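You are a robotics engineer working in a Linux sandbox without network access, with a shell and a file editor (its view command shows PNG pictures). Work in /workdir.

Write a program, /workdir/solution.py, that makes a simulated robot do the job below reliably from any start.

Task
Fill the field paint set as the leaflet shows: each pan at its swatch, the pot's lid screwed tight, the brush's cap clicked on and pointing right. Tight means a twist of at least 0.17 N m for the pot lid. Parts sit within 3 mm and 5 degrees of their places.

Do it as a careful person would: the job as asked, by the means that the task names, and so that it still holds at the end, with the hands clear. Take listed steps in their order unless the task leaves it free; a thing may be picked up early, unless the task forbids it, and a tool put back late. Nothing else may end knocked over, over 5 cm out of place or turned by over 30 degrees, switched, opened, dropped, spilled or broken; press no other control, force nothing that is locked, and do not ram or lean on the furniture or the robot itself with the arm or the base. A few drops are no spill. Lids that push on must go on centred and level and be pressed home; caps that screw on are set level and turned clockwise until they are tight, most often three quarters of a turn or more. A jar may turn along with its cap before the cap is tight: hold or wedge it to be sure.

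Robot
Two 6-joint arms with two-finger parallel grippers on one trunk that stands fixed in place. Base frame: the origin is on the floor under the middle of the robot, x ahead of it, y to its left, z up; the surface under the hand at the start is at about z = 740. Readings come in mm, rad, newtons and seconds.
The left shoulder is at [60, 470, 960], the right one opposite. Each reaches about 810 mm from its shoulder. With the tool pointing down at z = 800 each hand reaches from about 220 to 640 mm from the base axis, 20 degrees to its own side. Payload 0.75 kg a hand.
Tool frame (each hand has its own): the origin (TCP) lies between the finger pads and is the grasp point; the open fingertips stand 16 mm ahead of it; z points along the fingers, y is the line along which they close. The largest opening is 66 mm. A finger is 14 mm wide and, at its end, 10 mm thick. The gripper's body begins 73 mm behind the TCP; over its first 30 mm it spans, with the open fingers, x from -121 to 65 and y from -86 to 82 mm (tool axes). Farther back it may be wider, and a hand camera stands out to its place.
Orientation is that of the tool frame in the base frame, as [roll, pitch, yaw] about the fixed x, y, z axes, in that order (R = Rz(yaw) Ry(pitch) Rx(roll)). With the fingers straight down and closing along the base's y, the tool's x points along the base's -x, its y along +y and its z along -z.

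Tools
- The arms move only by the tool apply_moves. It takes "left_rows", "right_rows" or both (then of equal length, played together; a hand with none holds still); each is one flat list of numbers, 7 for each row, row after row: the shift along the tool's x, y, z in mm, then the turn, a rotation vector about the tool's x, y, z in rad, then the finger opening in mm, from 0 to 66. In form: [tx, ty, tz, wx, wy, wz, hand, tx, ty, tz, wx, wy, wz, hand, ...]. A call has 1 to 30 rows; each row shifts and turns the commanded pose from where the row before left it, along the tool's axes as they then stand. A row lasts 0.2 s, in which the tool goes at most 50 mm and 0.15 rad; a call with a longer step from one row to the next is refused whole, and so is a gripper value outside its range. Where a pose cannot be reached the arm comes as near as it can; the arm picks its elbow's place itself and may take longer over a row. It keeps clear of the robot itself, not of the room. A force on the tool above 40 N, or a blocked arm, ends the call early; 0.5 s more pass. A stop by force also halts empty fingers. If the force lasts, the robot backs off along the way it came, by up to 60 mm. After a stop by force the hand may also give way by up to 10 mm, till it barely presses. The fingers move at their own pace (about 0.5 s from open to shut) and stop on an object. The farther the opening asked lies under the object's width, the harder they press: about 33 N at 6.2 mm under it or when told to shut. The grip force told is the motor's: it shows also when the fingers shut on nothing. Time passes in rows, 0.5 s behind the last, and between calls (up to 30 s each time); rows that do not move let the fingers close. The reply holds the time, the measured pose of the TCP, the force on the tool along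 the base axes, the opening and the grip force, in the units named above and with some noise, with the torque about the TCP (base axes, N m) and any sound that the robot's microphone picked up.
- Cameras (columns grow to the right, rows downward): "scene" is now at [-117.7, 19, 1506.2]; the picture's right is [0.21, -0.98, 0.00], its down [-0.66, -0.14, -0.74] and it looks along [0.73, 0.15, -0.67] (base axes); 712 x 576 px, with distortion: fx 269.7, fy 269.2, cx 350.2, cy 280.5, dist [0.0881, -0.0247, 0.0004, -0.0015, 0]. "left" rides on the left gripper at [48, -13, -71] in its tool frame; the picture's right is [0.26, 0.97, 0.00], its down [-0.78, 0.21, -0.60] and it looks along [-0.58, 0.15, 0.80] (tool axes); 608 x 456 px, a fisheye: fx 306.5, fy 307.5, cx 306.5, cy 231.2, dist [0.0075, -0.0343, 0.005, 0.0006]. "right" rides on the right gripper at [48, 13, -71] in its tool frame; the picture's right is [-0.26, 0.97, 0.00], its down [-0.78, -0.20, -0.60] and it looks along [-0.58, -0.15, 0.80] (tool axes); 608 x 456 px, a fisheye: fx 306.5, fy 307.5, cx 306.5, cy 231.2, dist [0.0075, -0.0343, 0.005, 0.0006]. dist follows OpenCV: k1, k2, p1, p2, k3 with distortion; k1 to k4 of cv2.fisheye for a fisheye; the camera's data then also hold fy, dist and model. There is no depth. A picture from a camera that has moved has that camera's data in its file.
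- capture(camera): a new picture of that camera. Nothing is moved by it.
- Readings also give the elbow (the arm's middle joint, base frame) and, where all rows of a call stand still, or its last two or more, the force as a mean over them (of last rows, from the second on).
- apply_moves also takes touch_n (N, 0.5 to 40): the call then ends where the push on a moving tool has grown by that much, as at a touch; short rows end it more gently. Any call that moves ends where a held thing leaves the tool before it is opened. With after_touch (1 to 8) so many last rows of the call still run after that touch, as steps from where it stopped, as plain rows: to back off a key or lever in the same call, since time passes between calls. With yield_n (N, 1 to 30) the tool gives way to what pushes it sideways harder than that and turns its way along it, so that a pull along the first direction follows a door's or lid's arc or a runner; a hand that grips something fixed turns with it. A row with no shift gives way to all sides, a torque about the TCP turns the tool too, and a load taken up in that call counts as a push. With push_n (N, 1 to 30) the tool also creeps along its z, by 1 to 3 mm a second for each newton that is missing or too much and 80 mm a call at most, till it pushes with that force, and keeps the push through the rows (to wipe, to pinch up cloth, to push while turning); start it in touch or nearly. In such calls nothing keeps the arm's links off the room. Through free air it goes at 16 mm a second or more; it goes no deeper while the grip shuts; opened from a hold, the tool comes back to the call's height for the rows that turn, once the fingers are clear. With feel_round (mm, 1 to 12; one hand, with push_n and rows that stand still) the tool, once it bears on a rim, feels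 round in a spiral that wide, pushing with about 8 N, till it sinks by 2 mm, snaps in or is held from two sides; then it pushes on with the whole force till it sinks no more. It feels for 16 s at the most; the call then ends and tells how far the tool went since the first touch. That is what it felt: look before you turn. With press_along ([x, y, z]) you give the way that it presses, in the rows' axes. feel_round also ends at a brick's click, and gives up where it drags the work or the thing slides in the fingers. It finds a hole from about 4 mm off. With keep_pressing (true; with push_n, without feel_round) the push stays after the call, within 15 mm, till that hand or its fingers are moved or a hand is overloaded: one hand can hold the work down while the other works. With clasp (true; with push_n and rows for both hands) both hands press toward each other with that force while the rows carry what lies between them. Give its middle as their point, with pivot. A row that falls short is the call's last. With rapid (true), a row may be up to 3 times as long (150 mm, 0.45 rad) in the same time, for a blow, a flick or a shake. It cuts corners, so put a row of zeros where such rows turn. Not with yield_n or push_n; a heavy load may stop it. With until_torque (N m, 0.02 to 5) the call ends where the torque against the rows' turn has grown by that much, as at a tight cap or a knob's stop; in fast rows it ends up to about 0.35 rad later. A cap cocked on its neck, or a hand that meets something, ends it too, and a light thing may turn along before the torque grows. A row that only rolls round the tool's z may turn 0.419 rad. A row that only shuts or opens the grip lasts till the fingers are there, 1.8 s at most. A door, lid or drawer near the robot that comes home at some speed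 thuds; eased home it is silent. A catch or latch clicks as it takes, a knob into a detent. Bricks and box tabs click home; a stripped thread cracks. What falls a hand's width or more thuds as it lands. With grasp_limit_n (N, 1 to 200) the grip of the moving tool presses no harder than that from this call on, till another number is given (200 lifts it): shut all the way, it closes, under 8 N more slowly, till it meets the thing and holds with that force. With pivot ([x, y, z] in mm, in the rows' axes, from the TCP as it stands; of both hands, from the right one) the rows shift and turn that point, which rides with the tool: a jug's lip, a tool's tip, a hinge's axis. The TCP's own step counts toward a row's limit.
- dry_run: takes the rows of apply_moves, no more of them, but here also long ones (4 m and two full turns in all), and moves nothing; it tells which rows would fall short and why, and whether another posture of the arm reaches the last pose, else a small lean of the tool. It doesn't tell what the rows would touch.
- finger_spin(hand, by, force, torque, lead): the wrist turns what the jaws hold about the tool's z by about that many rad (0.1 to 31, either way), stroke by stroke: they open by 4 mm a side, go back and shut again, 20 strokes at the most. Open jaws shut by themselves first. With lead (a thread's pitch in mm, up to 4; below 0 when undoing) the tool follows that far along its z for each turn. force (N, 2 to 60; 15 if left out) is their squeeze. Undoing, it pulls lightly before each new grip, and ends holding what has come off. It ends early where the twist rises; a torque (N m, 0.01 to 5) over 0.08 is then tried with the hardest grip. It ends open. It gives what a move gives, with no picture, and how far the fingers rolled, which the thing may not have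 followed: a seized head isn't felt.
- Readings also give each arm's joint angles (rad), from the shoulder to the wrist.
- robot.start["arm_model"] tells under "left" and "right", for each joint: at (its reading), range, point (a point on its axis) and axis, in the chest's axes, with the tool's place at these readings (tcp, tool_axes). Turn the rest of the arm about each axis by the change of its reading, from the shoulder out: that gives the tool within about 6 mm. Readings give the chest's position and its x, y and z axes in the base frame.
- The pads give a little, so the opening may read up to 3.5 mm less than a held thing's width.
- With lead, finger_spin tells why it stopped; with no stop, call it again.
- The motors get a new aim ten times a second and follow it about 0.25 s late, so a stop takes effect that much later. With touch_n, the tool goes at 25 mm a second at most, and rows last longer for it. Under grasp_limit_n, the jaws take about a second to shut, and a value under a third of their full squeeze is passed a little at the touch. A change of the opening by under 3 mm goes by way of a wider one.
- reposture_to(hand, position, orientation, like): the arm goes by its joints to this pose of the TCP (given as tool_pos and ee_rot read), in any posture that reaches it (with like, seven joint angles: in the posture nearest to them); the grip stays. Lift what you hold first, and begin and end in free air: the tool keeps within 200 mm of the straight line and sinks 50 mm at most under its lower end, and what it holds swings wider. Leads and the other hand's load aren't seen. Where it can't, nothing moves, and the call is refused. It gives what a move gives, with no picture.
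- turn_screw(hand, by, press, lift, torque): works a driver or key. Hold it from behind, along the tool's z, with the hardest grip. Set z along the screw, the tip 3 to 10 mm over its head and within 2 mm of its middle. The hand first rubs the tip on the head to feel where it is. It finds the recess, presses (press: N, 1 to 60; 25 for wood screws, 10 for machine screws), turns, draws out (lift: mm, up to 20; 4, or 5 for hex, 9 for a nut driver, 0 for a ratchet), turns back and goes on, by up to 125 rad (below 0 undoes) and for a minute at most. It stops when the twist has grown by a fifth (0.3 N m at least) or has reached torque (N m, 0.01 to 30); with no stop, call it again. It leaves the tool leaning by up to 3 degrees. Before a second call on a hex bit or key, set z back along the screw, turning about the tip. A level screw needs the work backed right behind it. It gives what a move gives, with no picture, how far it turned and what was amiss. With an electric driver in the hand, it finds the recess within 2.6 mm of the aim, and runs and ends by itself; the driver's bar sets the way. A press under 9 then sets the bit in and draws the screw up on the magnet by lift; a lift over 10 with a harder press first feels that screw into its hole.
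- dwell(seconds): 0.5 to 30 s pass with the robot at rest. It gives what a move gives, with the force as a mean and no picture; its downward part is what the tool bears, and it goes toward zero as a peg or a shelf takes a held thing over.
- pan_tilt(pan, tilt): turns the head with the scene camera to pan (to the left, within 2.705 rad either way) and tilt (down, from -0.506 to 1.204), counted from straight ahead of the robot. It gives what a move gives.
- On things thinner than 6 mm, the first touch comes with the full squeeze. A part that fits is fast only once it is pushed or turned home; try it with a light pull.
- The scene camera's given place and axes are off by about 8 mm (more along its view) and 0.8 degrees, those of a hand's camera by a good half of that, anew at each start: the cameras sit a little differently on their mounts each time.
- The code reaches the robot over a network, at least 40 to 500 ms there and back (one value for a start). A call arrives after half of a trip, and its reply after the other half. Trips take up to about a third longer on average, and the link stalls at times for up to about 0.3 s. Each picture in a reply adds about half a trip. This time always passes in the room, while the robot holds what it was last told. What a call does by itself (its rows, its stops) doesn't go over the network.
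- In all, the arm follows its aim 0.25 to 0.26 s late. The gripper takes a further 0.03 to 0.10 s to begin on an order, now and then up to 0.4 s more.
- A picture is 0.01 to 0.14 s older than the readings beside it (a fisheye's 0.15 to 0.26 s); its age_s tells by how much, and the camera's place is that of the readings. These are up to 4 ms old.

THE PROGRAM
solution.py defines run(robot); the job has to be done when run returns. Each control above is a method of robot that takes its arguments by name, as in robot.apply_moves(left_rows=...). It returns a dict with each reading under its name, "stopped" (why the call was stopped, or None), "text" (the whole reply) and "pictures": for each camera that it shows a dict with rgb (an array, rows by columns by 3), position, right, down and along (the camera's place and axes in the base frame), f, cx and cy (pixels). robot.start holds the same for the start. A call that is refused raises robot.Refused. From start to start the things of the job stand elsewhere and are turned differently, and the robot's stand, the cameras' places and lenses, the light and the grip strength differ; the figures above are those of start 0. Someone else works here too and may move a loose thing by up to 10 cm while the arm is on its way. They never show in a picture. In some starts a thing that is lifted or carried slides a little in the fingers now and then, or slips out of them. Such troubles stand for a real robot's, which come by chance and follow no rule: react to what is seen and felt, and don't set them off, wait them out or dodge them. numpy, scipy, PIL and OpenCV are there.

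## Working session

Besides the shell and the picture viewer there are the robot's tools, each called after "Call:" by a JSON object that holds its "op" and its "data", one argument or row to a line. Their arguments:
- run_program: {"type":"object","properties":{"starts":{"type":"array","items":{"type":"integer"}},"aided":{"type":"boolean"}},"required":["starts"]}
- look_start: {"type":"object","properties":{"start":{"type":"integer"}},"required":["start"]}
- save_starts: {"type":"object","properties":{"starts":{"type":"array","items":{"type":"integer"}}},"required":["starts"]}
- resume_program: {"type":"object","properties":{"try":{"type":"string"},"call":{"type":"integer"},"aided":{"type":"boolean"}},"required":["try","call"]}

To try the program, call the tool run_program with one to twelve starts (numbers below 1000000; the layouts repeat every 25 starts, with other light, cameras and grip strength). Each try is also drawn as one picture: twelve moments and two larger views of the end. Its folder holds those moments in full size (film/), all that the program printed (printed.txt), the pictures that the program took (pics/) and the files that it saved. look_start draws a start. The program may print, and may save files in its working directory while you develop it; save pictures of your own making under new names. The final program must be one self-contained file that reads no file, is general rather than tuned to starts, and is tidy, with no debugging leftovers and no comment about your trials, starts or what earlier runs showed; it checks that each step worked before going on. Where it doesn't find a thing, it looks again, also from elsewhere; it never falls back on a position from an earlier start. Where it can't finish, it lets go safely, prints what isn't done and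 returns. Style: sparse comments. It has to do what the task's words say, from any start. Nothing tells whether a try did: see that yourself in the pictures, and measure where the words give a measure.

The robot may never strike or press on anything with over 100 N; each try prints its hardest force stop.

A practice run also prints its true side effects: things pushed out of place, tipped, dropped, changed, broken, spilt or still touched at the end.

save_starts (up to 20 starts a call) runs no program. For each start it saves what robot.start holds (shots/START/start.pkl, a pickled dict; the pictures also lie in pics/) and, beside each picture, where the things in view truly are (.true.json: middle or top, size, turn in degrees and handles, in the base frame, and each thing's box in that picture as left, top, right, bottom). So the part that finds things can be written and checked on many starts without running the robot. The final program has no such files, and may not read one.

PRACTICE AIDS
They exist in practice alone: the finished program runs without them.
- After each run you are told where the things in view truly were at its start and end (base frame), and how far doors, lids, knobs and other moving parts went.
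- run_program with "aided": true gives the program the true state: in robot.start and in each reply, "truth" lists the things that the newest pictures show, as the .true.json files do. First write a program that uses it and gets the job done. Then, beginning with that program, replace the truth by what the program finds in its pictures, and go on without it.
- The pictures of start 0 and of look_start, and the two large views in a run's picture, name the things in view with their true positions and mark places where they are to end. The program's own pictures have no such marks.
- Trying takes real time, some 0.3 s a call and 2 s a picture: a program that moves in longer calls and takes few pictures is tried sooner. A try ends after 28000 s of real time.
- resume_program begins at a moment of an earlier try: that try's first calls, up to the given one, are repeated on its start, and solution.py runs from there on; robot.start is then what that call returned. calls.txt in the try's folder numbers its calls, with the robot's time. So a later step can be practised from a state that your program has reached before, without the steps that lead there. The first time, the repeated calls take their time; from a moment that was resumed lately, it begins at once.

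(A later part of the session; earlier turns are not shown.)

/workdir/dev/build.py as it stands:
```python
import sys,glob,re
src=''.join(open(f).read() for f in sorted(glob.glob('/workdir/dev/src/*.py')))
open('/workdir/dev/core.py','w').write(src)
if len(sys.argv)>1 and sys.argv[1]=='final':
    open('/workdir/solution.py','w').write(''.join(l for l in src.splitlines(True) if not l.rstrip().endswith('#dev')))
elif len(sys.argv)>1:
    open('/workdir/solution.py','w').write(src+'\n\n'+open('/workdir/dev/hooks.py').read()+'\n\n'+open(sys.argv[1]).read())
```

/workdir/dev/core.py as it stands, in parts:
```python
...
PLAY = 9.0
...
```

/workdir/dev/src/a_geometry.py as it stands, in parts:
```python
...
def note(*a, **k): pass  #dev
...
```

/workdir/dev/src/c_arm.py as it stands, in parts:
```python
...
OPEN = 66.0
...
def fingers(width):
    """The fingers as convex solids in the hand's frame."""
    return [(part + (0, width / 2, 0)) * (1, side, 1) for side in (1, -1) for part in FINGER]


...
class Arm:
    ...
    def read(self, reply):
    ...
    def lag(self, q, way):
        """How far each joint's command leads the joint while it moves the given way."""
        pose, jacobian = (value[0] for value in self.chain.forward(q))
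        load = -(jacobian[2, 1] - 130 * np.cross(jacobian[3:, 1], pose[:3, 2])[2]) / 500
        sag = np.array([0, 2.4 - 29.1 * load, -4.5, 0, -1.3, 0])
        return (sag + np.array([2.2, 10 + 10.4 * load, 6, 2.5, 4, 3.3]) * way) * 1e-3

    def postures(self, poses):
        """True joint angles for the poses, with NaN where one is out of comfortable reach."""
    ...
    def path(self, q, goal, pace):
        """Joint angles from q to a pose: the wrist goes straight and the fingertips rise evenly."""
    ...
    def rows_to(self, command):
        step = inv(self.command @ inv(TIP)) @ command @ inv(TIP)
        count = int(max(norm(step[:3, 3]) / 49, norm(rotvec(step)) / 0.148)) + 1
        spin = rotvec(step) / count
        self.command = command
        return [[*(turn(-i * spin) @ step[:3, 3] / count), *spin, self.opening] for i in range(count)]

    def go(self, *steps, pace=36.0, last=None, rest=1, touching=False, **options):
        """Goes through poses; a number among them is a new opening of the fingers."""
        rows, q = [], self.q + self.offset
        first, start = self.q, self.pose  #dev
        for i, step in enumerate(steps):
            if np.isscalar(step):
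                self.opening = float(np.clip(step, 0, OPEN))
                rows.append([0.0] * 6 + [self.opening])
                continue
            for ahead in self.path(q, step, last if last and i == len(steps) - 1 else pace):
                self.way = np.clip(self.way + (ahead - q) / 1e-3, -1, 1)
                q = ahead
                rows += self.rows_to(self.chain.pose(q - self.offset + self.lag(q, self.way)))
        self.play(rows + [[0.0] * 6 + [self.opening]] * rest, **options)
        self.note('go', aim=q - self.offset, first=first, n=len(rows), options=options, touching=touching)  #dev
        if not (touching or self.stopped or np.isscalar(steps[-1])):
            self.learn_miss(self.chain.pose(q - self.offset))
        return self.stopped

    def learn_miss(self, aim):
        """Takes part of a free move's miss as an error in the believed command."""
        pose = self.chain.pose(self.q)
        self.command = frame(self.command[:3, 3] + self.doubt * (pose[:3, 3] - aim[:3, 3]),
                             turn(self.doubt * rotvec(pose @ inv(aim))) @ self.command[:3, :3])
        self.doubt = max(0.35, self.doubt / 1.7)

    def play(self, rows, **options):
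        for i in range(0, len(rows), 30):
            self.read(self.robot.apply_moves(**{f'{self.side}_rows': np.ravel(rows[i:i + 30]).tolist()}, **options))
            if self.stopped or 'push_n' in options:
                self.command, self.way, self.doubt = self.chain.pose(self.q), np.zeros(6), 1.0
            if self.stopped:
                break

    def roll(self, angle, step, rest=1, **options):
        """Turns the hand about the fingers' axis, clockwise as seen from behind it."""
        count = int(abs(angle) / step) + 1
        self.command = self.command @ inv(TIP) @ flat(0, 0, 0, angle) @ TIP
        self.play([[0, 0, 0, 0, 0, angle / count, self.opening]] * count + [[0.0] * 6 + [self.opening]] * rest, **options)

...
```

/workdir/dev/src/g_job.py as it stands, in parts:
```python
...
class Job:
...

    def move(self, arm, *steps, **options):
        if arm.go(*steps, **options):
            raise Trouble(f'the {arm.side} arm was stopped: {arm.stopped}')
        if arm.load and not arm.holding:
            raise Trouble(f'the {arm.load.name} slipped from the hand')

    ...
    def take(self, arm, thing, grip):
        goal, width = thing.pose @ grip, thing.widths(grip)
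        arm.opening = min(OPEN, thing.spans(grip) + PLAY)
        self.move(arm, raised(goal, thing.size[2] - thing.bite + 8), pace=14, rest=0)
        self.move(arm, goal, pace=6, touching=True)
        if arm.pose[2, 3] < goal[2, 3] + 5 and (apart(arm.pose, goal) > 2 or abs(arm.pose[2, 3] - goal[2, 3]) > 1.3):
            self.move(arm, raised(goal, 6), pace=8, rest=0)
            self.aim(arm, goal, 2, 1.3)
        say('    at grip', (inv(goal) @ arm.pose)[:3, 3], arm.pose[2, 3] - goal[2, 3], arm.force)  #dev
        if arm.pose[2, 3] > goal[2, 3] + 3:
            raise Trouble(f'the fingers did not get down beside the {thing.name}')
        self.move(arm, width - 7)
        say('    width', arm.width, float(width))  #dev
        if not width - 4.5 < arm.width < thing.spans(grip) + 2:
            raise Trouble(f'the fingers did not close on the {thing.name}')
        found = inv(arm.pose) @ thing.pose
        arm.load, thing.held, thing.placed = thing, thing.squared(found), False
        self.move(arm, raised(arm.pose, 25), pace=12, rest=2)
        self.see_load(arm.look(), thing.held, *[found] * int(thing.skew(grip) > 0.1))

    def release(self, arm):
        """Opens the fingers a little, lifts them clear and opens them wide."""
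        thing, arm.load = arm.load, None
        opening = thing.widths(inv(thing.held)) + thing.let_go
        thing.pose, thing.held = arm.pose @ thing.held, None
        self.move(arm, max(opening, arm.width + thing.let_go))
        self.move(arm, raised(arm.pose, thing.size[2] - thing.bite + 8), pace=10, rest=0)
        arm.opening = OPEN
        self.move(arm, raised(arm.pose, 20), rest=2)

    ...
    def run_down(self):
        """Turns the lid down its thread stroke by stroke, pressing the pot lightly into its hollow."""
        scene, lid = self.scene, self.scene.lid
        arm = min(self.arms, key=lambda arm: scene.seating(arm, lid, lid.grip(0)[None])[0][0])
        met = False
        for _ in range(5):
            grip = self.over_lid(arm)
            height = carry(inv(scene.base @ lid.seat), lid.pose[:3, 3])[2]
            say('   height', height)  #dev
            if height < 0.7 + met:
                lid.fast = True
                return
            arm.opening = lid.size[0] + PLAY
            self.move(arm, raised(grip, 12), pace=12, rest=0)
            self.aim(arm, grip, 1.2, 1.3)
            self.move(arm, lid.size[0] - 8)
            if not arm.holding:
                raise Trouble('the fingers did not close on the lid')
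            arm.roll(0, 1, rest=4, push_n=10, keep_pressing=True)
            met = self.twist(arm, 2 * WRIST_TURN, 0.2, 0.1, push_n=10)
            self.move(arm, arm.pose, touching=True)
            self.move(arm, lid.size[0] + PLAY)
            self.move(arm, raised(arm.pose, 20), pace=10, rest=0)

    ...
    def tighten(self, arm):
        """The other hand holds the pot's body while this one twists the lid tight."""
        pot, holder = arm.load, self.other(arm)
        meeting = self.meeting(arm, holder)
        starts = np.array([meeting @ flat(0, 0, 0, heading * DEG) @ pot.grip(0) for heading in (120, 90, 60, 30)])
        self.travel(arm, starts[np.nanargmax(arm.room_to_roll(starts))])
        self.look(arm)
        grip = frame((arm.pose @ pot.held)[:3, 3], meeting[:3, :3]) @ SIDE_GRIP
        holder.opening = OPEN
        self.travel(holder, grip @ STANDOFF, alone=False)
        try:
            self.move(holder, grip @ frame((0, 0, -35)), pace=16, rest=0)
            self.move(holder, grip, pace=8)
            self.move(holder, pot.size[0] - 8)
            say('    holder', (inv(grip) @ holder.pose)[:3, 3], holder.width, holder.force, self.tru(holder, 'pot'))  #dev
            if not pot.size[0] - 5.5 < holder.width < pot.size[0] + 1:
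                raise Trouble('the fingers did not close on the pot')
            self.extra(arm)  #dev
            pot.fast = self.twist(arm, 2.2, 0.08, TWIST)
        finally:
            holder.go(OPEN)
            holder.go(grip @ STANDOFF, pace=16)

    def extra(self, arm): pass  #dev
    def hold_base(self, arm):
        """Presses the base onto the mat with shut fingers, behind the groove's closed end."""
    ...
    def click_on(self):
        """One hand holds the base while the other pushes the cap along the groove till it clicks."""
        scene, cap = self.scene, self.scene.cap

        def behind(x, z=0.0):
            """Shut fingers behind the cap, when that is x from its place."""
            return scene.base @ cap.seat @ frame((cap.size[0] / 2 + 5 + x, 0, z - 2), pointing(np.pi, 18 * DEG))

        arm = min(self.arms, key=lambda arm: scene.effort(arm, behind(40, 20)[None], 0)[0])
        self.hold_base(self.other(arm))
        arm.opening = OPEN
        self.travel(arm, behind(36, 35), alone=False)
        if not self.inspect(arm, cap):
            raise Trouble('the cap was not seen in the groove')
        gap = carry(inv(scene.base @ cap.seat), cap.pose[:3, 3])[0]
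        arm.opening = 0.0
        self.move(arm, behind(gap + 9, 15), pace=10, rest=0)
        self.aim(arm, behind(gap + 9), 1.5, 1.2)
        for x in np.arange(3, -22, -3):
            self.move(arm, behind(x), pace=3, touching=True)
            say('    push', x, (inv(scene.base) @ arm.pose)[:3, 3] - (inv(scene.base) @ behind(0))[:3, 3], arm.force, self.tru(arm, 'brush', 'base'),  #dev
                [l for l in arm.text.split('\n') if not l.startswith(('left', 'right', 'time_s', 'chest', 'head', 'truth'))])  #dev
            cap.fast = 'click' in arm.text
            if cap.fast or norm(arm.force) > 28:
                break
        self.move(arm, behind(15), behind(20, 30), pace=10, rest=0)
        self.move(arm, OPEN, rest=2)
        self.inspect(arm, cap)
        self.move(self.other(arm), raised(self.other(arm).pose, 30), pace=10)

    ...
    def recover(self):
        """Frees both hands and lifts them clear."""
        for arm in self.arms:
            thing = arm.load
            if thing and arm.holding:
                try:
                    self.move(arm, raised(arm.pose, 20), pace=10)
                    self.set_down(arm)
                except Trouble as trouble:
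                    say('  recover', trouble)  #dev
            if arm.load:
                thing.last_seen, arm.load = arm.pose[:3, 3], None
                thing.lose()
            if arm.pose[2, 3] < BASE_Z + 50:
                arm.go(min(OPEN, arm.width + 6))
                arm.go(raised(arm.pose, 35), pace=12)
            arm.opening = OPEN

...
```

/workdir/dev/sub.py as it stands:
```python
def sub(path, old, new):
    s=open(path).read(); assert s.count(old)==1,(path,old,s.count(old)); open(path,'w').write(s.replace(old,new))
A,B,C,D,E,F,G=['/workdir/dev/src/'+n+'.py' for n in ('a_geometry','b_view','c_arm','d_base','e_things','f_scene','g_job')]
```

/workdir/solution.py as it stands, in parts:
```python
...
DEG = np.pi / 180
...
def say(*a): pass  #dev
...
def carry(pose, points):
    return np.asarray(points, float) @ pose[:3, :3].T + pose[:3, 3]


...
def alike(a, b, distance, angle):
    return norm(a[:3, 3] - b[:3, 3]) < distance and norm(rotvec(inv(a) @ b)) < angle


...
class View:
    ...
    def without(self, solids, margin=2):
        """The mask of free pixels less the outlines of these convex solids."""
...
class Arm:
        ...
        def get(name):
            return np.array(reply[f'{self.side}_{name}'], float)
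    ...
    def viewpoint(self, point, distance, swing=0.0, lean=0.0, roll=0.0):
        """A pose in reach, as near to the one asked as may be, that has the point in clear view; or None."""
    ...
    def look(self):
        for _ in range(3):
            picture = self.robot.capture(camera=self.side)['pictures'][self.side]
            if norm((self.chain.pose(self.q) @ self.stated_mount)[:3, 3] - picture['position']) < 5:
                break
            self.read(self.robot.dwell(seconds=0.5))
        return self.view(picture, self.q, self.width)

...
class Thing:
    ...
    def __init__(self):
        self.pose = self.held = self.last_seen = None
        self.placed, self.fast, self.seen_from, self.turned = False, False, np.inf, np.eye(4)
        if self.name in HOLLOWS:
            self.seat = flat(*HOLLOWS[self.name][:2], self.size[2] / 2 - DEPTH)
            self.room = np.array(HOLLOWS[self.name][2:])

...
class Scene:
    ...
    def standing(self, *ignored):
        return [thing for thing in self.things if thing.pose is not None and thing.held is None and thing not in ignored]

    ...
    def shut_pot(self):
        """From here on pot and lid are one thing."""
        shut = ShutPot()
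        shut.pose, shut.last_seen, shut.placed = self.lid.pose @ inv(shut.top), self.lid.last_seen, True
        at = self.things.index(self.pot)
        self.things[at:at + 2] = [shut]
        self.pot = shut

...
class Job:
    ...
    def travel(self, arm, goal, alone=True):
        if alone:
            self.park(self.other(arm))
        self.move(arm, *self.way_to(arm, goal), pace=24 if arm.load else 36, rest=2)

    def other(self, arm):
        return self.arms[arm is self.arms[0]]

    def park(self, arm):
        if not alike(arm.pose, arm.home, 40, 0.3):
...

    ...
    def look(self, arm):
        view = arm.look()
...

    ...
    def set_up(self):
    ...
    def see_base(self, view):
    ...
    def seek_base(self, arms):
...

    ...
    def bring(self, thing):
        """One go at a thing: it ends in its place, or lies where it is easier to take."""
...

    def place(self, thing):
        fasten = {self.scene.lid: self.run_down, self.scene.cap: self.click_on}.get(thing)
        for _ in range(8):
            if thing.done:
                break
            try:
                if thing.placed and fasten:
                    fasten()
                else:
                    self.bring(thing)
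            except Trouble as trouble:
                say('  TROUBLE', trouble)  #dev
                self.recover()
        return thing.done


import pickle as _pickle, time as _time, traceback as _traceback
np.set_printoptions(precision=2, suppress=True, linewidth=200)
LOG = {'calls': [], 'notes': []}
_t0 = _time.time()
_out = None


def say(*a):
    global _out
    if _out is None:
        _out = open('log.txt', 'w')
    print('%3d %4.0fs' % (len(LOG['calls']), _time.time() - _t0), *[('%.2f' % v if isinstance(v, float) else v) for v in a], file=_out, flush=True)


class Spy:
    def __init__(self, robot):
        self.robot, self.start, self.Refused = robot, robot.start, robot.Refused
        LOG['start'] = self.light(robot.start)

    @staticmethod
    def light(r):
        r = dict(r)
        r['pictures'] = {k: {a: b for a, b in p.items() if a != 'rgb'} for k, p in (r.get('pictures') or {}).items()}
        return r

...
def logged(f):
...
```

```bash
cd /workdir/dev; cat > e1.py <<'EOF'
from sub import *
sub(C, '''        rows, q = [], self.q + self.offset
        first, start = self.q, self.pose  #dev
        for i, step in enumerate(steps):
            if np.isscalar(step):
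                self.opening = float(np.clip(step, 0, OPEN))
                rows.append([0.0] * 6 + [self.opening])
                continue
            for ahead in self.path(q, step, last if last and i == len(steps) - 1 else pace):
                self.way = np.clip(self.way + (ahead - q) / 1e-3, -1, 1)
                q = ahead
                rows += self.rows_to(self.chain.pose(q - self.offset + self.lag(q, self.way)))
        self.play(rows + [[0.0] * 6 + [self.opening]] * rest, **options)
        self.note('go', aim=q - self.offset, first=first, n=len(rows), options=options, touching=touching)  #dev
        if not (touching or self.stopped or np.isscalar(steps[-1])):
            self.learn_miss(self.chain.pose(q - self.offset))
        return self.stopped
''', '''        postures, rows = [self.q + self.offset], []
        first = self.q  #dev
        for pose in poses:
            postures += list(self.path(postures[-1], pose, pace))
        for before, q in zip(postures, postures[1:]):
            self.way = np.clip(self.way + (q - before) / 1e-3, -1, 1)
            rows += self.rows_to(self.chain.pose(q - self.offset + self.lag(q, self.way)))
        self.play(rows + self.pause(rest))
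        self.note('go', aim=postures[-1] - self.offset, first=first, n=len(rows), touching=touching)  #dev
        if not (touching or self.stopped):
            self.learn_miss(self.chain.pose(postures[-1] - self.offset))

    def grip(self, opening):
        self.opening = float(np.clip(opening, 0, OPEN))
        self.play(self.pause(2))

    def pause(self, rows):
        return [[0.0] * 6 + [self.opening]] * rows
''')
sub(C, '''    def go(self, *steps, pace=36.0, last=None, rest=1, touching=False, **options):
        """Goes through poses; a number among them is a new opening of the fingers."""
''', '''    def go(self, *poses, pace=36.0, rest=1, touching=False):
        """Goes through poses at a pace in mm a row, and rests for some rows."""
''')
sub(C, '''            self.read(self.robot.apply_moves(**{f'{self.side}_rows': np.ravel(rows[i:i + 30]).tolist()}, **options))
''', '''            try:
                self.read(self.robot.apply_moves(**{f'{self.side}_rows': np.ravel(rows[i:i + 30]).tolist()}, **options))
            except self.robot.Refused as refusal:
                self.stopped = f'refused: {refusal}'
''')
sub(C, "* count + [[0.0] * 6 + [self.opening]] * rest, **options)", "* count + self.pause(rest), **options)")
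sub(G, '''    def move(self, arm, *steps, **options):
        if arm.go(*steps, **options):
            raise''', '''    def move(self, arm, *poses, **options):
        arm.go(*poses, **options)
        if arm.stopped:
            raise''')
sub(G, "self.move(arm, width - 7)", "arm.grip(width - 7)")
sub(G, "self.move(arm, max(opening, arm.width + thing.let_go))", "arm.grip(max(opening, arm.width + thing.let_go))")
sub(G, "self.move(arm, lid.size[0] - 8)", "arm.grip(lid.size[0] - 8)")
sub(G, "self.move(arm, lid.size[0] + PLAY)", "arm.grip(lid.size[0] + PLAY)")
sub(G, "self.move(holder, pot.size[0] - 8)", "holder.grip(pot.size[0] - 8)")
sub(G, "holder.go(OPEN)", "holder.grip(OPEN)")
sub(G, "            self.extra(arm)  #dev\n", "")
sub(G, "    def extra(self, arm): pass  #dev\n", "")
sub(G, "self.move(arm, OPEN, rest=2)", "arm.grip(OPEN)")
sub(G, "arm.go(min(OPEN, arm.width + 6))", "arm.grip(arm.width + 6)")
EOF
python e1.py; grep -n "last=\|\.go(\|move(arm, [a-z]*\.size\|move(holder" src/g_job.py; sed -n 1,200p x6.py; ls ../runs | tail -8
```

```text
24:        arm.go(*poses, **options)
443:            self.move(holder, grip @ frame((0, 0, -35)), pace=16, rest=0)
444:            self.move(holder, grip, pace=8)
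452:            holder.go(grip @ STANDOFF, pace=16)
553:                arm.go(raised(arm.pose, 35), pace=12)
@logged
def run(robot):
    job=Job(robot);job.set_up()
    note('state',things={t.name:t.pose for t in job.scene.things},base=job.scene.base)
    for t in job.scene.things[:12]+[job.scene.brush]:
        say('==',t.name);ok=job.place(t);say('==',t.name,ok)
    for a in job.arms: job.park(a)
    print('not placed',[t.name for t in job.scene.things if not t.placed])
018_start8
019_start8
020_start8
021_start0
021_start3
021_start4
021_start8
022_start0
```

```bash
cd /workdir/dev; cat > e2.py <<'EOF'
from sub import *
s=open(G).read()
i=s.index("    def place(self, thing):")
s=s[:i]+'''    def place(self, thing):
        fasten = {self.scene.lid: self.run_down, self.scene.cap: self.click_on}.get(thing)
        for _ in range(8):
            if thing.done:
                break
            say('==', thing.name)  #dev
            try:
                if thing.placed and fasten:
                    fasten()
                else:
                    self.bring(thing)
            except Trouble as trouble:
                say('  TROUBLE', trouble)  #dev
                thing.trouble = trouble
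                self.recover()
        return thing.done

    def fill(self):
        """Puts in, in the leaflet's order, whatever is not yet in."""
        scene = self.scene
        for thing in scene.pans + [scene.eraser, scene.plate]:
            self.place(thing)
        if self.place(scene.pot) and scene.lid in scene.things and self.place(scene.lid):
            scene.shut_pot()
            self.place(scene.pot)
        if self.place(scene.brush):
            self.place(scene.cap)

    def check(self):
        """Looks the set over from several sides; what no view shows in its place counts as out."""
        scene = self.scene
        doubtful = [thing for thing in scene.things if thing.placed]
        for swing, arm in product((0, 45, -45), sorted(self.arms, key=lambda arm: alike(arm.pose, arm.home, 40, 0.3))):
            pose = arm.viewpoint(carry(scene.base, np.mean([thing.seat[:3, 3] for thing in doubtful], 0)), 210, swing * DEG)
            if pose is not None:
                self.travel(arm, pose)
                view = arm.look()
                if self.see_base(view):
                    doubtful = [thing for thing in doubtful if not self.confirms(view, thing)]
                else:
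                    self.seek_base([arm])
            if not doubtful:
                break
        for thing in doubtful:
            thing.placed = False

    def confirms(self, view, thing):
        scene, free, pose = self.scene, view.free, thing.pose
        in_front = [other for other in scene.standing(thing) if other.size[2] > 20 or other is scene.cap and thing is scene.brush]
        view.free = view.without([carry(other.pose, other.solid) for other in in_front if thing.size[2] < 20 and other is not scene.lid])
        sits = self.sits(view, thing)
        view.free, thing.placed, thing.pose = free, True, thing.pose if sits else pose
        return sits

    def withdraw(self):
        self.recover()
        for arm in self.arms:
            try:
                self.park(arm)
            except Trouble as trouble:
                print(trouble)


def run(robot):
    job = Job(robot)
    try:
        job.set_up()
        for _ in range(3):
            job.fill()
            if any(thing.placed for thing in job.scene.things):
                job.check()
            if all(thing.done for thing in job.scene.things):
                break
    except Trouble as trouble:
        print(trouble)
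    job.withdraw()
    undone = [thing for thing in job.scene.things if not thing.done]
    for thing in undone:
        print(f'Not done: the {thing.name} is not {thing.fastening if thing.placed else "in its place"}.', thing.trouble or '')
    if not undone:
        print('The paint set is filled.')
'''
open(G,'w').write(s)
sub(E,"self.pose = self.held = self.last_seen = None","self.pose = self.held = self.last_seen = self.trouble = None")
EOF
python e2.py; cat > x12.py <<'EOF'
_seek=Job.seek
def seek(self,thing,n=[0]):
    n[0]+=1
    if n[0]>6: raise RuntimeError('too many seeks')
    _seek(self,thing)
Job.seek=seek
_rec=Job.recover
def recover(self,n=[0]):
    n[0]+=1
    if n[0]>8: raise RuntimeError('too many troubles')
    _rec(self)
Job.recover=recover
run=logged(run)
EOF
python build.py x12.py; python -c "
import ast;ast.parse(open('/workdir/solution.py').read())"; python -m pyflakes /workdir/solution.py 2>&1 | head
```

```text
python3.13: No module named pyflakes
```

Call:
{"op": "run_program", "data": {
  "starts": [8,4,0,3,13,16],
  "aided": true
}}

```text
start 8: the program ran to its end; ended at 1184 s after 466 calls; force stops 0; side effects: none; picture: runs/023_start8/film.png
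truly, at the start (base frame, mm): paint set base middle [340.0, -60.0, 760.0], turned -90.0 degrees; yellow full pan middle [535.0, -34.0, 757.0], turned -81.0 degrees; orange full pan middle [470.0, -112.0, 757.0], turned -81.0 degrees; red full pan middle [564.0, 18.0, 757.0], turned 141.0 degrees; pink full pan middle [501.0, -156.0, 757.0], turned -65.0 degrees; purple full pan middle [456.0, -53.0, 757.0], turned -25.0 degrees; blue full pan middle [535.0, -219.0, 757.0], turned 91.0 degrees; teal full pan middle [457.0, 51.0, 757.0], turned -41.0 degrees; green full pan middle [551.0, -80.0, 757.0], turned -34.0 degrees; brown full pan middle [470.0, -8.0, 757.0], turned -86.0 degrees; mixing plate middle [434.0, 242.0, 753.0], turned -170.0 degrees; grey eraser middle [369.0, -349.0, 755.0], turned 45.0 degrees; water pot middle [282.0, -253.0, 771.0], turned -8.0 degrees; pocket brush middle [328.0, 99.0, 765.0], turned -90.0 degrees; pot lid middle [441.0, -278.0, 757.0], turned 2.0 degrees; brush cap middle [322.0, 164.0, 765.0], turned -90.0 degrees
truly, at the end (base frame, mm): paint set base middle [341.0, -59.0, 760.0], turned -90.0 degrees; yellow full pan middle [374.0, 33.0, 770.0], turned -90.0 degrees; orange full pan middle [375.0, 10.0, 770.0], turned -90.0 degrees; red full pan middle [375.0, -13.0, 770.0], turned 89.0 degrees; pink full pan middle [375.0, -36.0, 770.0], turned -90.0 degrees; purple full pan middle [375.0, -59.0, 770.0], turned 90.0 degrees; blue full pan middle [375.0, -82.0, 770.0], turned 90.0 degrees; teal full pan middle [375.0, -105.0, 770.0], turned -90.0 degrees; green full pan middle [374.0, -128.0, 770.0], turned -90.0 degrees; brown full pan middle [375.0, -151.0, 770.0], turned -90.0 degrees; mixing plate middle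 [312.0, -1.0, 771.0], turned 90.0 degrees; grey eraser middle [312.0, -76.0, 771.0], turned 90.0 degrees; water pot middle [312.0, -135.0, 784.0], turned -125.0 degrees; pocket brush middle [269.0, -96.0, 770.0], turned -180.0 degrees; pot lid middle [312.0, -135.0, 800.0], turned 62.0 degrees; brush cap middle [269.0, -163.0, 770.0], turned 180.0 degrees
ndling of the above exception, another exception occurred:

Traceback (most recent call last):
  File "solution.py", line 2071, in run
    f(Spy(robot))
    ~^^^^^^^^^^^^
  File "solution.py", line 1991, in run
    job.fill()
    ~~~~~~~~^^
  File "solution.py", line 1949, in fill
    self.place(scene.cap)
    ~~~~~~~~~~^^^^^^^^^^^
  File "solution.py", line 1937, in place
    self.recover()
    ~~~~~~~~~~~~^^
  File "solution.py", line 2136, in recover
    if n[0]>8: raise RuntimeError('too many troubles')
               ^^^^^^^^^^^^^^^^^^^^^^^^^^^^^^^^^^^^^^^
RuntimeError: too many troubles

start 4: the program ran to its end; ended at 1138 s after 419 calls; force stops 0; side effects: fp cap is still touched; picture: runs/023_start4/film.png
truly, at the start (base frame, mm): paint set base middle [349.0, -88.0, 760.0], turned 94.0 degrees; yellow full pan middle [573.0, -9.0, 757.0], turned -79.0 degrees; orange full pan middle [511.0, -89.0, 757.0], turned -79.0 degrees; red full pan middle [556.0, 91.0, 757.0], turned 83.0 degrees; pink full pan middle [517.0, -213.0, 757.0], turned -70.0 degrees; purple full pan middle [509.0, -37.0, 757.0], turned -102.0 degrees; blue full pan middle [533.0, -144.0, 757.0], turned -72.0 degrees; teal full pan middle [459.0, 98.0, 757.0], turned 79.0 degrees; green full pan middle [575.0, -61.0, 757.0], turned -84.0 degrees; brown full pan middle [508.0, 14.0, 757.0], turned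 -84.0 degrees; mixing plate middle [417.0, 259.0, 755.0], turned 145.0 degrees; grey eraser middle [575.0, 45.0, 758.0], turned -163.0 degrees; water pot middle [350.0, -279.0, 771.0], turned -38.0 degrees; pocket brush middle [362.0, 117.0, 765.0], turned -88.0 degrees; pot lid middle [451.0, -240.0, 757.0], turned -88.0 degrees; brush cap middle [354.0, 182.0, 765.0], turned -88.0 degrees
truly, at the end (base frame, mm): paint set base middle [350.0, -88.0, 760.0], turned 93.0 degrees; yellow full pan middle [322.0, -181.0, 770.0], turned 93.0 degrees; orange full pan middle [321.0, -158.0, 770.0], turned 93.0 degrees; red full pan middle [320.0, -135.0, 770.0], turned 93.0 degrees; pink full pan middle [318.0, -113.0, 770.0], turned -87.0 degrees; purple full pan middle [317.0, -89.0, 770.0], turned 93.0 degrees; blue full pan middle [315.0, -67.0, 770.0], turned 93.0 degrees; teal full pan middle [314.0, -44.0, 770.0], turned 93.0 degrees; green full pan middle [313.0, -20.0, 770.0], turned -87.0 degrees; brown full pan middle [311.0, 2.0, 770.0], turned -87.0 degrees; mixing plate middle [382.0, -144.0, 771.0], turned -87.0 degrees; grey eraser middle [378.0, -69.0, 771.0], turned 93.0 degrees; water pot middle [350.0, -280.0, 771.0], turned -39.0 degrees; pocket brush middle [419.0, -41.0, 770.0], turned 3.0 degrees; pot lid middle [451.0, -240.0, 757.0], turned -88.0 degrees; brush cap middle [449.0, 133.0, 781.0], turned 135.0 degrees
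ndling of the above exception, another exception occurred:

Traceback (most recent call last):
  File "solution.py", line 2071, in run
    f(Spy(robot))
    ~^^^^^^^^^^^^
  File "solution.py", line 1991, in run
    job.fill()
    ~~~~~~~~^^
  File "solution.py", line 1949, in fill
    self.place(scene.cap)
    ~~~~~~~~~~^^^^^^^^^^^
  File "solution.py", line 1937, in place
    self.recover()
    ~~~~~~~~~~~~^^
  File "solution.py", line 2136, in recover
    if n[0]>8: raise RuntimeError('too many troubles')
               ^^^^^^^^^^^^^^^^^^^^^^^^^^^^^^^^^^^^^^^
RuntimeError: too many troubles

start 0: the program ran to its end; ended at 1486 s after 620 calls; force stops 0; side effects: none; picture: runs/023_start0/film.png
truly, at the start (base frame, mm): paint set base middle [390.0, 81.0, 760.0], turned -94.0 degrees; yellow full pan middle [587.0, 93.0, 757.0], turned -85.0 degrees; orange full pan middle [525.0, -21.0, 757.0], turned 112.0 degrees; red full pan middle [590.0, 145.0, 757.0], turned -108.0 degrees; pink full pan middle [502.0, -98.0, 757.0], turned -4.0 degrees; purple full pan middle [531.0, 30.0, 757.0], turned -77.0 degrees; blue full pan middle [574.0, -99.0, 757.0], turned 111.0 degrees; teal full pan middle [551.0, 202.0, 757.0], turned -117.0 degrees; green full pan middle [597.0, 5.0, 757.0], turned -91.0 degrees; brown full pan middle [524.0, 123.0, 757.0], turned -90.0 degrees; mixing plate middle [375.0, 401.0, 753.0], turned 130.0 degrees; grey eraser middle [576.0, -49.0, 758.0], turned -95.0 degrees; water pot middle [373.0, -153.0, 771.0], turned 171.0 degrees; pocket brush middle [390.0, 241.0, 765.0], turned -94.0 degrees; pot lid middle [457.0, -166.0, 757.0], turned 62.0 degrees; brush cap middle [389.0, 306.0, 765.0], turned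 -94.0 degrees
truly, at the end (base frame, mm): paint set base middle [390.0, 82.0, 760.0], turned -94.0 degrees; yellow full pan middle [431.0, 171.0, 770.0], turned -94.0 degrees; orange full pan middle [429.0, 148.0, 770.0], turned -94.0 degrees; red full pan middle [428.0, 125.0, 770.0], turned -94.0 degrees; pink full pan middle [426.0, 102.0, 770.0], turned 86.0 degrees; purple full pan middle [424.0, 79.0, 770.0], turned -94.0 degrees; blue full pan middle [423.0, 56.0, 770.0], turned -94.0 degrees; teal full pan middle [421.0, 34.0, 770.0], turned -94.0 degrees; green full pan middle [419.0, 11.0, 770.0], turned 86.0 degrees; brown full pan middle [417.0, -12.0, 770.0], turned -94.0 degrees; mixing plate middle [366.0, 142.0, 771.0], turned 86.0 degrees; grey eraser middle [361.0, 66.0, 771.0], turned -94.0 degrees; water pot middle [356.0, 9.0, 784.0], turned 7.0 degrees; pocket brush middle [317.0, 50.0, 770.0], turned 176.0 degrees; pot lid middle [356.0, 9.0, 800.0], turned 88.0 degrees; brush cap middle [314.0, 9.0, 770.0], turned 176.0 degrees
ndling of the above exception, another exception occurred:

Traceback (most recent call last):
  File "solution.py", line 2071, in run
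    f(Spy(robot))
    ~^^^^^^^^^^^^
  File "solution.py", line 1991, in run
    job.fill()
    ~~~~~~~~^^
  File "solution.py", line 1949, in fill
    self.place(scene.cap)
    ~~~~~~~~~~^^^^^^^^^^^
  File "solution.py", line 1937, in place
    self.recover()
    ~~~~~~~~~~~~^^
  File "solution.py", line 2136, in recover
    if n[0]>8: raise RuntimeError('too many troubles')
               ^^^^^^^^^^^^^^^^^^^^^^^^^^^^^^^^^^^^^^^
RuntimeError: too many troubles

start 3: the program ran to its end; ended at 1450 s after 647 calls; force stops 0; side effects: fp cap is still touched; fp cap does not stay where it was left; picture: runs/023_start3/film.png
truly, at the start (base frame, mm): paint set base middle [384.0, -23.0, 760.0], turned -92.0 degrees; yellow full pan middle [579.0, 32.0, 757.0], turned -21.0 degrees; orange full pan middle [508.0, -126.0, 757.0], turned 1.0 degrees; red full pan middle [577.0, 94.0, 757.0], turned 132.0 degrees; pink full pan middle [550.0, -160.0, 757.0], turned -24.0 degrees; purple full pan middle [515.0, -51.0, 757.0], turned -167.0 degrees; blue full pan middle [576.0, -109.0, 757.0], turned -106.0 degrees; teal full pan middle [495.0, 115.0, 757.0], turned 179.0 degrees; green full pan middle [578.0, -57.0, 757.0], turned -88.0 degrees; brown full pan middle [531.0, 12.0, 757.0], turned 119.0 degrees; mixing plate middle [484.0, 262.0, 756.0], turned 34.0 degrees; grey eraser middle [538.0, -306.0, 758.0], turned -22.0 degrees; water pot middle [317.0, -202.0, 771.0], turned -8.0 degrees; pocket brush middle [379.0, 137.0, 765.0], turned -92.0 degrees; pot lid middle [385.0, -192.0, 757.0], turned -2.0 degrees; brush cap middle [375.0, 202.0, 765.0], turned -92.0 degrees
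truly, at the end (base frame, mm): paint set base middle [384.0, -19.0, 760.0], turned -92.0 degrees; yellow full pan middle [420.0, 73.0, 770.0], turned -92.0 degrees; orange full pan middle [420.0, 50.0, 770.0], turned 88.0 degrees; red full pan middle [419.0, 26.0, 770.0], turned 88.0 degrees; pink full pan middle [419.0, 4.0, 770.0], turned -92.0 degrees; purple full pan middle [418.0, -20.0, 770.0], turned -92.0 degrees; blue full pan middle [417.0, -42.0, 770.0], turned -92.0 degrees; teal full pan middle [416.0, -65.0, 770.0], turned 89.0 degrees; green full pan middle [416.0, -88.0, 770.0], turned 88.0 degrees; brown full pan middle [415.0, -112.0, 770.0], turned 88.0 degrees; mixing plate middle [357.0, 40.0, 771.0], turned -91.0 degrees; grey eraser middle [355.0, -35.0, 771.0], turned 89.0 degrees; water pot middle [353.0, -93.0, 784.0], turned -154.0 degrees; pocket brush middle [311.0, -60.0, 770.0], turned 178.0 degrees; pot lid middle [353.0, -93.0, 800.0], turned 29.0 degrees; brush cap middle [314.0, -57.0, 814.0], turned 178.0 degrees
ndling of the above exception, another exception occurred:

Traceback (most recent call last):
  File "solution.py", line 2071, in run
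    f(Spy(robot))
    ~^^^^^^^^^^^^
  File "solution.py", line 1991, in run
    job.fill()
    ~~~~~~~~^^
  File "solution.py", line 1949, in fill
    self.place(scene.cap)
    ~~~~~~~~~~^^^^^^^^^^^
  File "solution.py", line 1937, in place
    self.recover()
    ~~~~~~~~~~~~^^
  File "solution.py", line 2136, in recover
    if n[0]>8: raise RuntimeError('too many troubles')
               ^^^^^^^^^^^^^^^^^^^^^^^^^^^^^^^^^^^^^^^
RuntimeError: too many troubles

start 13: the program ran to its end; ended at 1284 s after 429 calls; force stops 1, the hardest at 40 N; side effects: none; picture: runs/023_start13/film.png
truly, at the start (base frame, mm): paint set base middle [340.0, -60.0, 760.0], turned -90.0 degrees; yellow full pan middle [519.0, -36.0, 757.0], turned -75.0 degrees; orange full pan middle [470.0, -112.0, 757.0], turned -81.0 degrees; red full pan middle [545.0, 16.0, 757.0], turned -24.0 degrees; pink full pan middle [470.0, -164.0, 757.0], turned -86.0 degrees; purple full pan middle [470.0, -60.0, 757.0], turned -104.0 degrees; blue full pan middle [499.0, -213.0, 757.0], turned 56.0 degrees; teal full pan middle [470.0, 44.0, 757.0], turned -81.0 degrees; green full pan middle [535.0, -86.0, 757.0], turned -86.0 degrees; brown full pan middle [470.0, -8.0, 757.0], turned -86.0 degrees; mixing plate middle [411.0, 168.0, 758.0], turned -45.0 degrees; grey eraser middle [521.0, -361.0, 747.0], turned 172.0 degrees; water pot middle [347.0, -272.0, 771.0], turned 81.0 degrees; pocket brush middle [328.0, 99.0, 765.0], turned -90.0 degrees; pot lid middle [455.0, -286.0, 757.0], turned -106.0 degrees; brush cap middle [322.0, 164.0, 765.0], turned -90.0 degrees
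truly, at the end (base frame, mm): paint set base middle [342.0, -57.0, 760.0], turned -89.0 degrees; pink full pan middle [375.0, -33.0, 770.0], turned -89.0 degrees; purple full pan middle [376.0, -56.0, 770.0], turned -89.0 degrees; blue full pan middle [376.0, -79.0, 770.0], turned 91.0 degrees; teal full pan middle [377.0, -102.0, 770.0], turned -89.0 degrees; green full pan middle [378.0, -125.0, 770.0], turned -89.0 degrees; brown full pan middle [378.0, -148.0, 770.0], turned -89.0 degrees; mixing plate middle [313.0, 0.0, 771.0], turned -89.0 degrees; grey eraser middle [315.0, -75.0, 771.0], turned 91.0 degrees; water pot middle [297.0, -289.0, 771.0], turned 84.0 degrees; pocket brush middle [272.0, -101.0, 770.0], turned -179.0 degrees; pot lid middle [455.0, -287.0, 757.0], turned -106.0 degrees; brush cap middle [272.0, -141.0, 770.0], turned -178.0 degrees; paint set board middle [405.0, -61.0, 752.0], turned -90.0 degrees
ndling of the above exception, another exception occurred:

Traceback (most recent call last):
  File "solution.py", line 2071, in run
    f(Spy(robot))
    ~^^^^^^^^^^^^
  File "solution.py", line 1991, in run
    job.fill()
    ~~~~~~~~^^
  File "solution.py", line 1949, in fill
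    self.place(scene.cap)
    ~~~~~~~~~~^^^^^^^^^^^
  File "solution.py", line 1937, in place
    self.recover()
    ~~~~~~~~~~~~^^
  File "solution.py", line 2136, in recover
    if n[0]>8: raise RuntimeError('too many troubles')
               ^^^^^^^^^^^^^^^^^^^^^^^^^^^^^^^^^^^^^^^
RuntimeError: too many troubles

start 16: the program ran to its end; ended at 991 s after 423 calls; force stops 0; side effects: none; picture: runs/023_start16/film.png
truly, at the start (base frame, mm): paint set base middle [390.0, -10.0, 760.0], turned -90.0 degrees; yellow full pan middle [585.0, 16.0, 757.0], turned -81.0 degrees; orange full pan middle [514.0, -91.0, 757.0], turned -160.0 degrees; red full pan middle [585.0, 68.0, 757.0], turned -104.0 degrees; pink full pan middle [550.0, -144.0, 757.0], turned -165.0 degrees; purple full pan middle [520.0, -10.0, 757.0], turned -104.0 degrees; blue full pan middle [593.0, -194.0, 757.0], turned -22.0 degrees; teal full pan middle [506.0, 78.0, 757.0], turned -91.0 degrees; green full pan middle [572.0, -77.0, 757.0], turned -152.0 degrees; brown full pan middle [520.0, 42.0, 757.0], turned -86.0 degrees; mixing plate middle [452.0, 261.0, 758.0], turned 110.0 degrees; grey eraser middle [282.0, -223.0, 755.0], turned 107.0 degrees; water pot middle [347.0, -252.0, 771.0], turned 85.0 degrees; pocket brush middle [378.0, 149.0, 765.0], turned -90.0 degrees; pot lid middle [461.0, -259.0, 757.0], turned 118.0 degrees; brush cap middle [372.0, 214.0, 765.0], turned -90.0 degrees
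truly, at the end (base frame, mm): paint set base middle [387.0, -8.0, 760.0], turned -90.0 degrees; yellow full pan middle [450.0, -164.0, 757.0], turned -89.0 degrees; orange full pan middle [421.0, 61.0, 770.0], turned -91.0 degrees; red full pan middle [420.0, 38.0, 770.0], turned -90.0 degrees; pink full pan middle [420.0, 15.0, 770.0], turned -90.0 degrees; purple full pan middle [420.0, -8.0, 770.0], turned -90.0 degrees; blue full pan middle [420.0, -31.0, 770.0], turned 90.0 degrees; teal full pan middle [420.0, -54.0, 770.0], turned -90.0 degrees; green full pan middle [420.0, -77.0, 770.0], turned -90.0 degrees; brown full pan middle [421.0, -100.0, 770.0], turned -90.0 degrees; mixing plate middle [452.0, 261.0, 758.0], turned 110.0 degrees; grey eraser middle [282.0, -223.0, 755.0], turned 106.0 degrees; water pot middle [347.0, -252.0, 771.0], turned 85.0 degrees; pocket brush middle [378.0, 149.0, 765.0], turned -90.0 degrees; pot lid middle [461.0, -259.0, 757.0], turned 118.0 degrees; brush cap middle [372.0, 214.0, 765.0], turned -90.0 degrees
run
    job.fill()
    ~~~~~~~~^^
  File "solution.py", line 1944, in fill
    self.place(thing)
    ~~~~~~~~~~^^^^^^^
  File "solution.py", line 1933, in place
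    self.bring(thing)
    ~~~~~~~~~~^^^^^^^
  File "solution.py", line 1890, in bring
    arm, grip, rest = self.hover_over(thing)
                      ~~~~~~~~~~~~~~~^^^^^^^
  File "solution.py", line 1583, in hover_over
    self.seek(thing)
    ~~~~~~~~~^^^^^^^
  File "solution.py", line 2130, in seek
    if n[0]>6: raise RuntimeError('too many seeks')
               ^^^^^^^^^^^^^^^^^^^^^^^^^^^^^^^^^^^^
RuntimeError: too many seeks
```

```bash
cd /workdir/runs; for s in 8 4 0 3 13 16; do echo "--- $s"; grep -n "TROUBLE\|STOPPED\|REFUSED\|seek\|recover " 023_start$s/log.txt | cut -c1-150 | head -14; done; awk '/== cap/{f=1} f' 023_start8/log.txt | cut -c1-260 | head -60
```

```text
--- 8
267:345 1229s STOPPED apply_moves stopped in row 21 (right hand): the torque grew by the amount asked; the commanded pose is now the measured one
302:391 1449s STOPPED apply_moves stopped in row 7 (right hand): the torque grew by the amount asked; the commanded pose is now the measured one
337:437 1628s   seek cap
356:459 1736s   TROUBLE no way was found to bring the cap to its place
358:461 1756s   TROUBLE no way was found to bring the cap to its place
360:461 1764s   TROUBLE no way was found to bring the cap to its place
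362:461 1770s   TROUBLE no way was found to bring the cap to its place
364:461 1779s   TROUBLE no way was found to bring the cap to its place
366:461 1789s   TROUBLE no way was found to bring the cap to its place
384:466 1825s   TROUBLE no way was found to bring the cap to its place
386:466 1825s   TROUBLE no way was found to bring the cap to its place
388:466 1825s   TROUBLE no way was found to bring the cap to its place
--- 4
244:329 1235s   TROUBLE the fingers did not close on the pot
251:336 1281s   TROUBLE the fingers did not close on the pot
258:343 1323s   TROUBLE the fingers did not close on the pot
265:350 1368s   TROUBLE the fingers did not close on the pot
272:357 1410s   TROUBLE the fingers did not close on the pot
279:364 1449s   TROUBLE the fingers did not close on the pot
286:371 1484s   TROUBLE the fingers did not close on the pot
293:378 1521s   TROUBLE the fingers did not close on the pot
325:419 1681s   TROUBLE the left hand cannot reach [426. -29. 809.]
--- 0
331:430 1437s STOPPED apply_moves stopped in row 21 (left hand): the torque grew by the amount asked; the commanded pose is now the measured one
347:451 1529s STOPPED apply_moves stopped in row 9 (left hand): the torque grew by the amount asked; the commanded pose is now the measured one
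387:502 1723s   seek cap
393:508 1748s   seek cap
399:515 1778s   seek cap
406:524 1816s   seek cap
412:530 1841s   seek cap
418:537 1867s   TROUBLE the cap was not seen at rest
420:539 1871s   seek cap
450:577 2122s   TROUBLE no way was found to bring the cap to its place
452:581 2128s   TROUBLE no way was found to bring the cap to its place
454:581 2128s   TROUBLE no way was found to bring the cap to its place
456:581 2129s   TROUBLE no way was found to bring the cap to its place
498:618 2289s   TROUBLE no way was found to bring the cap to its place
--- 3
70: 96  393s   seek pink pan
75:102  411s   TROUBLE the fingers did not get down beside the pink pan
263:338 1120s STOPPED apply_moves stopped in row 20 (right hand): the torque grew by the amount asked; the commanded pose is now the measured one
280:360 1188s STOPPED apply_moves stopped in row 19 (left hand): the held thing left the tool; the commanded pose is now the measured one
282:362 1195s   TROUBLE the right arm was stopped: stopped in row 19 (left hand): the held thing left the tool; the commanded pose is now the measured
295:387 1296s STOPPED apply_moves stopped in row 13 (left hand): the held thing left the tool; the commanded pose is now the measured one
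297:389 1305s   TROUBLE the right arm was stopped: stopped in row 13 (left hand): the held thing left the tool; the commanded pose is now the measured
329:440 1523s STOPPED apply_moves stopped in row 13 (left hand): the held thing left the tool; the commanded pose is now the measured one
331:442 1531s   TROUBLE the right arm was stopped: stopped in row 13 (left hand): the held thing left the tool; the commanded pose is now the measured
344:467 1646s STOPPED apply_moves stopped in row 14 (left hand): the held thing left the tool; the commanded pose is now the measured one
346:469 1653s   TROUBLE the right arm was stopped: stopped in row 14 (left hand): the held thing left the tool; the commanded pose is now the measured
380:523 1873s STOPPED apply_moves stopped in row 19 (left hand): the held thing left the tool; the commanded pose is now the measured one
382:525 1880s   TROUBLE the right arm was stopped: stopped in row 19 (left hand): the held thing left the tool; the commanded pose is now the measured
438:606 2199s   TROUBLE the left hand cannot reach [ 306. -170.  775.]
--- 13
215:269 1065s   TROUBLE the fingers did not close on the pot
222:276 1104s   TROUBLE the fingers did not close on the pot
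229:283 1135s   TROUBLE the fingers did not close on the pot
236:290 1168s   TROUBLE the fingers did not close on the pot
243:297 1200s   TROUBLE the fingers did not close on the pot
250:304 1238s   TROUBLE the fingers did not close on the pot
257:311 1284s   TROUBLE the fingers did not close on the pot
264:318 1329s   TROUBLE the fingers did not close on the pot
313:381 1626s   seek cap
347:429 1985s STOPPED apply_moves stopped in row 1 (right hand): the force on the tool passed its limit at 40 N (the readings are from after the stop)
348:429 1985s   TROUBLE the right arm was stopped: stopped in row 1 (right hand): the force on the tool passed its limit at 40 N (the readings are fro
--- 16
239:327 1097s   TROUBLE the fingers did not close on the brown pan
258:347 1150s   seek eraser
274:387 1291s   seek eraser
280:393 1313s   seek eraser
284:397 1334s   seek eraser
292:411 1386s   TROUBLE the eraser was not seen at rest
294:413 1390s   seek eraser
300:419 1412s   seek eraser
321:    self.seek(thing)
323:  File "solution.py", line 2130, in seek
324:    if n[0]>6: raise RuntimeError('too many seeks')
326:RuntimeError: too many seeks
419 1548s == cap
421 1557s     spot cap [320.   167.   763.87] 0.30 0.13 0.89 1.00
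421 1557s mouth 0.18
421 1561s   plan cap left 16.47 lean 0.00 skew 0.00 [376.56 112.32]
423 1572s     spot cap [320.24 167.02 763.75] -0.17 0.06 0.99 1.00
423 1576s   plan cap left 14.52 lean 0.00 skew 0.00 [376.56 112.32]
427 1587s     aim [-0.19  0.01 -0.54] [0.   0.11 0.11]
427 1587s     at grip [0.19 0.01 0.54] -0.54 [-1.9  2.3  0.8]
428 1591s     width 11.10 12.00
430 1598s     held [-0.47 -0.07 -0.14] [-0.01 -0.02 -0.13] 0.88 0.65 430
430 1598s   set down cap [376.56 112.32 757.  ] -112.50
437 1627s     spot cap [377.45 112.48 757.22] -112.50 0.16 0.97 1.00
437 1628s == cap
437 1628s   seek cap
439 1638s     base [339.21 -57.54 766.27] -89.69 0.53 0.62 535
442 1655s     spot cap [379.9 112.5 757.1] -113.17 0.59 1.00 1.00
442 1655s mouth 0.42
442 1656s   plan cap right 6.49 lean 24.00 skew 0.00 None
444 1662s     spot cap [380.77 114.22 754.62] -112.85 3.02 0.96 1.00
444 1662s   plan cap right 6.00 lean 24.00 skew 0.00 None
446 1669s     at grip [-0.77 -0.87 -0.68] 0.97 [0.3 0.9 5.5]
447 1673s     width 10.90 12.00
449 1680s     held [-0.07  0.02 -3.89] [0.25 2.4  0.42] 1.00 0.53 449
451 1690s     held [ 0.43  0.16 -0.43] [-0.56  0.6  -0.83] 0.87 0.46 451
451 1691s     base [342.51 -56.22 769.24] -89.62 0.29 0.84 193
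452 1700s     aim [2.43 0.74 0.36] [ 0.38 -0.8  -0.25]
453 1703s     aim [-1.01 -0.6  -1.66] [ 0.07  0.11 -0.23]
454 1707s     entry [ 0.23 -1.06 -0.87] [-2.7 -3.6  5.6] base [340.0, -59.0, 760.0] y-90 t0 | brush [269.0, -100.0, 770.0] y180 t90 | cap [269.0, -192.0, 769.0] y179 t91
455 1718s     slid [ 2.16  0.33 -0.6 ] [-4.8 -9.4 10.5] base [340.0, -59.0, 760.0] y-90 t0 | brush [270.0, -97.0, 770.0] y-180 t90 | cap [270.0, -164.0, 770.0] y179 t93
459 1729s     base [342.59 -54.38 768.59] -89.72 0.37 0.77 281
459 1729s   sits cap [14.93 -0.91 -3.61] [-0.05 -5.7   0.16] 0.85 1.00 459
459 1729s == cap
459 1736s   TROUBLE no way was found to bring the cap to its place
461 1747s == cap
461 1756s   TROUBLE no way was found to bring the cap to its place
461 1756s == cap
461 1764s   TROUBLE no way was found to bring the cap to its place
461 1764s == cap
461 1770s   TROUBLE no way was found to bring the cap to its place
461 1770s == cap
461 1779s   TROUBLE no way was found to bring the cap to its place
461 1779s == cap
461 1789s   TROUBLE no way was found to bring the cap to its place
463 1812s     base [342.72 -55.54 768.69] -89.56 0.18 0.86 737
463 1812s   sits yellow pan [-0.47 -0.04 -0.97] [-1.26 -2.35 -0.23] 0.90 1.00 463
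463 1812s   sits orange pan [-0.48  0.26 -0.94] [-1.14 -2.08 -0.15] 0.98 1.00 463
463 1812s   sits red pan [-0.33  0.36 -1.11] [-1.25 -1.87 -0.15] 0.97 1.00 463
463 1812s   sits pink pan [-0.46  0.46 -0.89] [-0.94 -1.21 -0.32] 1.00 1.00 463
463 1812s   sits purple pan [-0.1   0.49 -1.21] [-1.1  -1.04 -0.21] 1.00 1.00 463
463 1812s   sits blue pan [-0.12  0.58 -1.16] [-0.92 -0.61  0.01] 1.00 1.00 463
463 1812s   sits teal pan [-0.15  0.42 -1.17] [-0.82 -0.08 -0.2 ] 1.00 1.00 463
463 1812s   sits green pan [ 0.42 -0.04 -1.22] [-0.8   0.42 -0.03] 1.00 1.00 463
463 1812s   sits brown pan [-0.02  0.46 -1.09] [-0.97  0.6  -0.15] 1.00 1.00 463
463 1812s   sits eraser [-0.31 -0.33 -0.58] [ 0.34  0.54 -0.63] 0.82 1.00 463
463 1813s   sits mixing plate [-0.2  -0.31  0.15] [ 0.32  0.92 -0.06] 0.94 0.68 463
463 1813s   sits pot [ 0.36 -0.34 -0.42] [ 0.1   0.47 -0.19] 0.92 0.67 463
463 1813s   sits brush [-2.36 -0.87  0.95] [ 0.01  0.52 -0.13] 1.00 0.60 463
466 1825s     base [343.79 -57.08 770.24] -89.43 0.11 0.84 586
466 1825s   sits brush [-1.42 -0.46 -0.64] [ 0.01  0.5  -0.06] 0.99 0.82 466
466 1825s == cap
```

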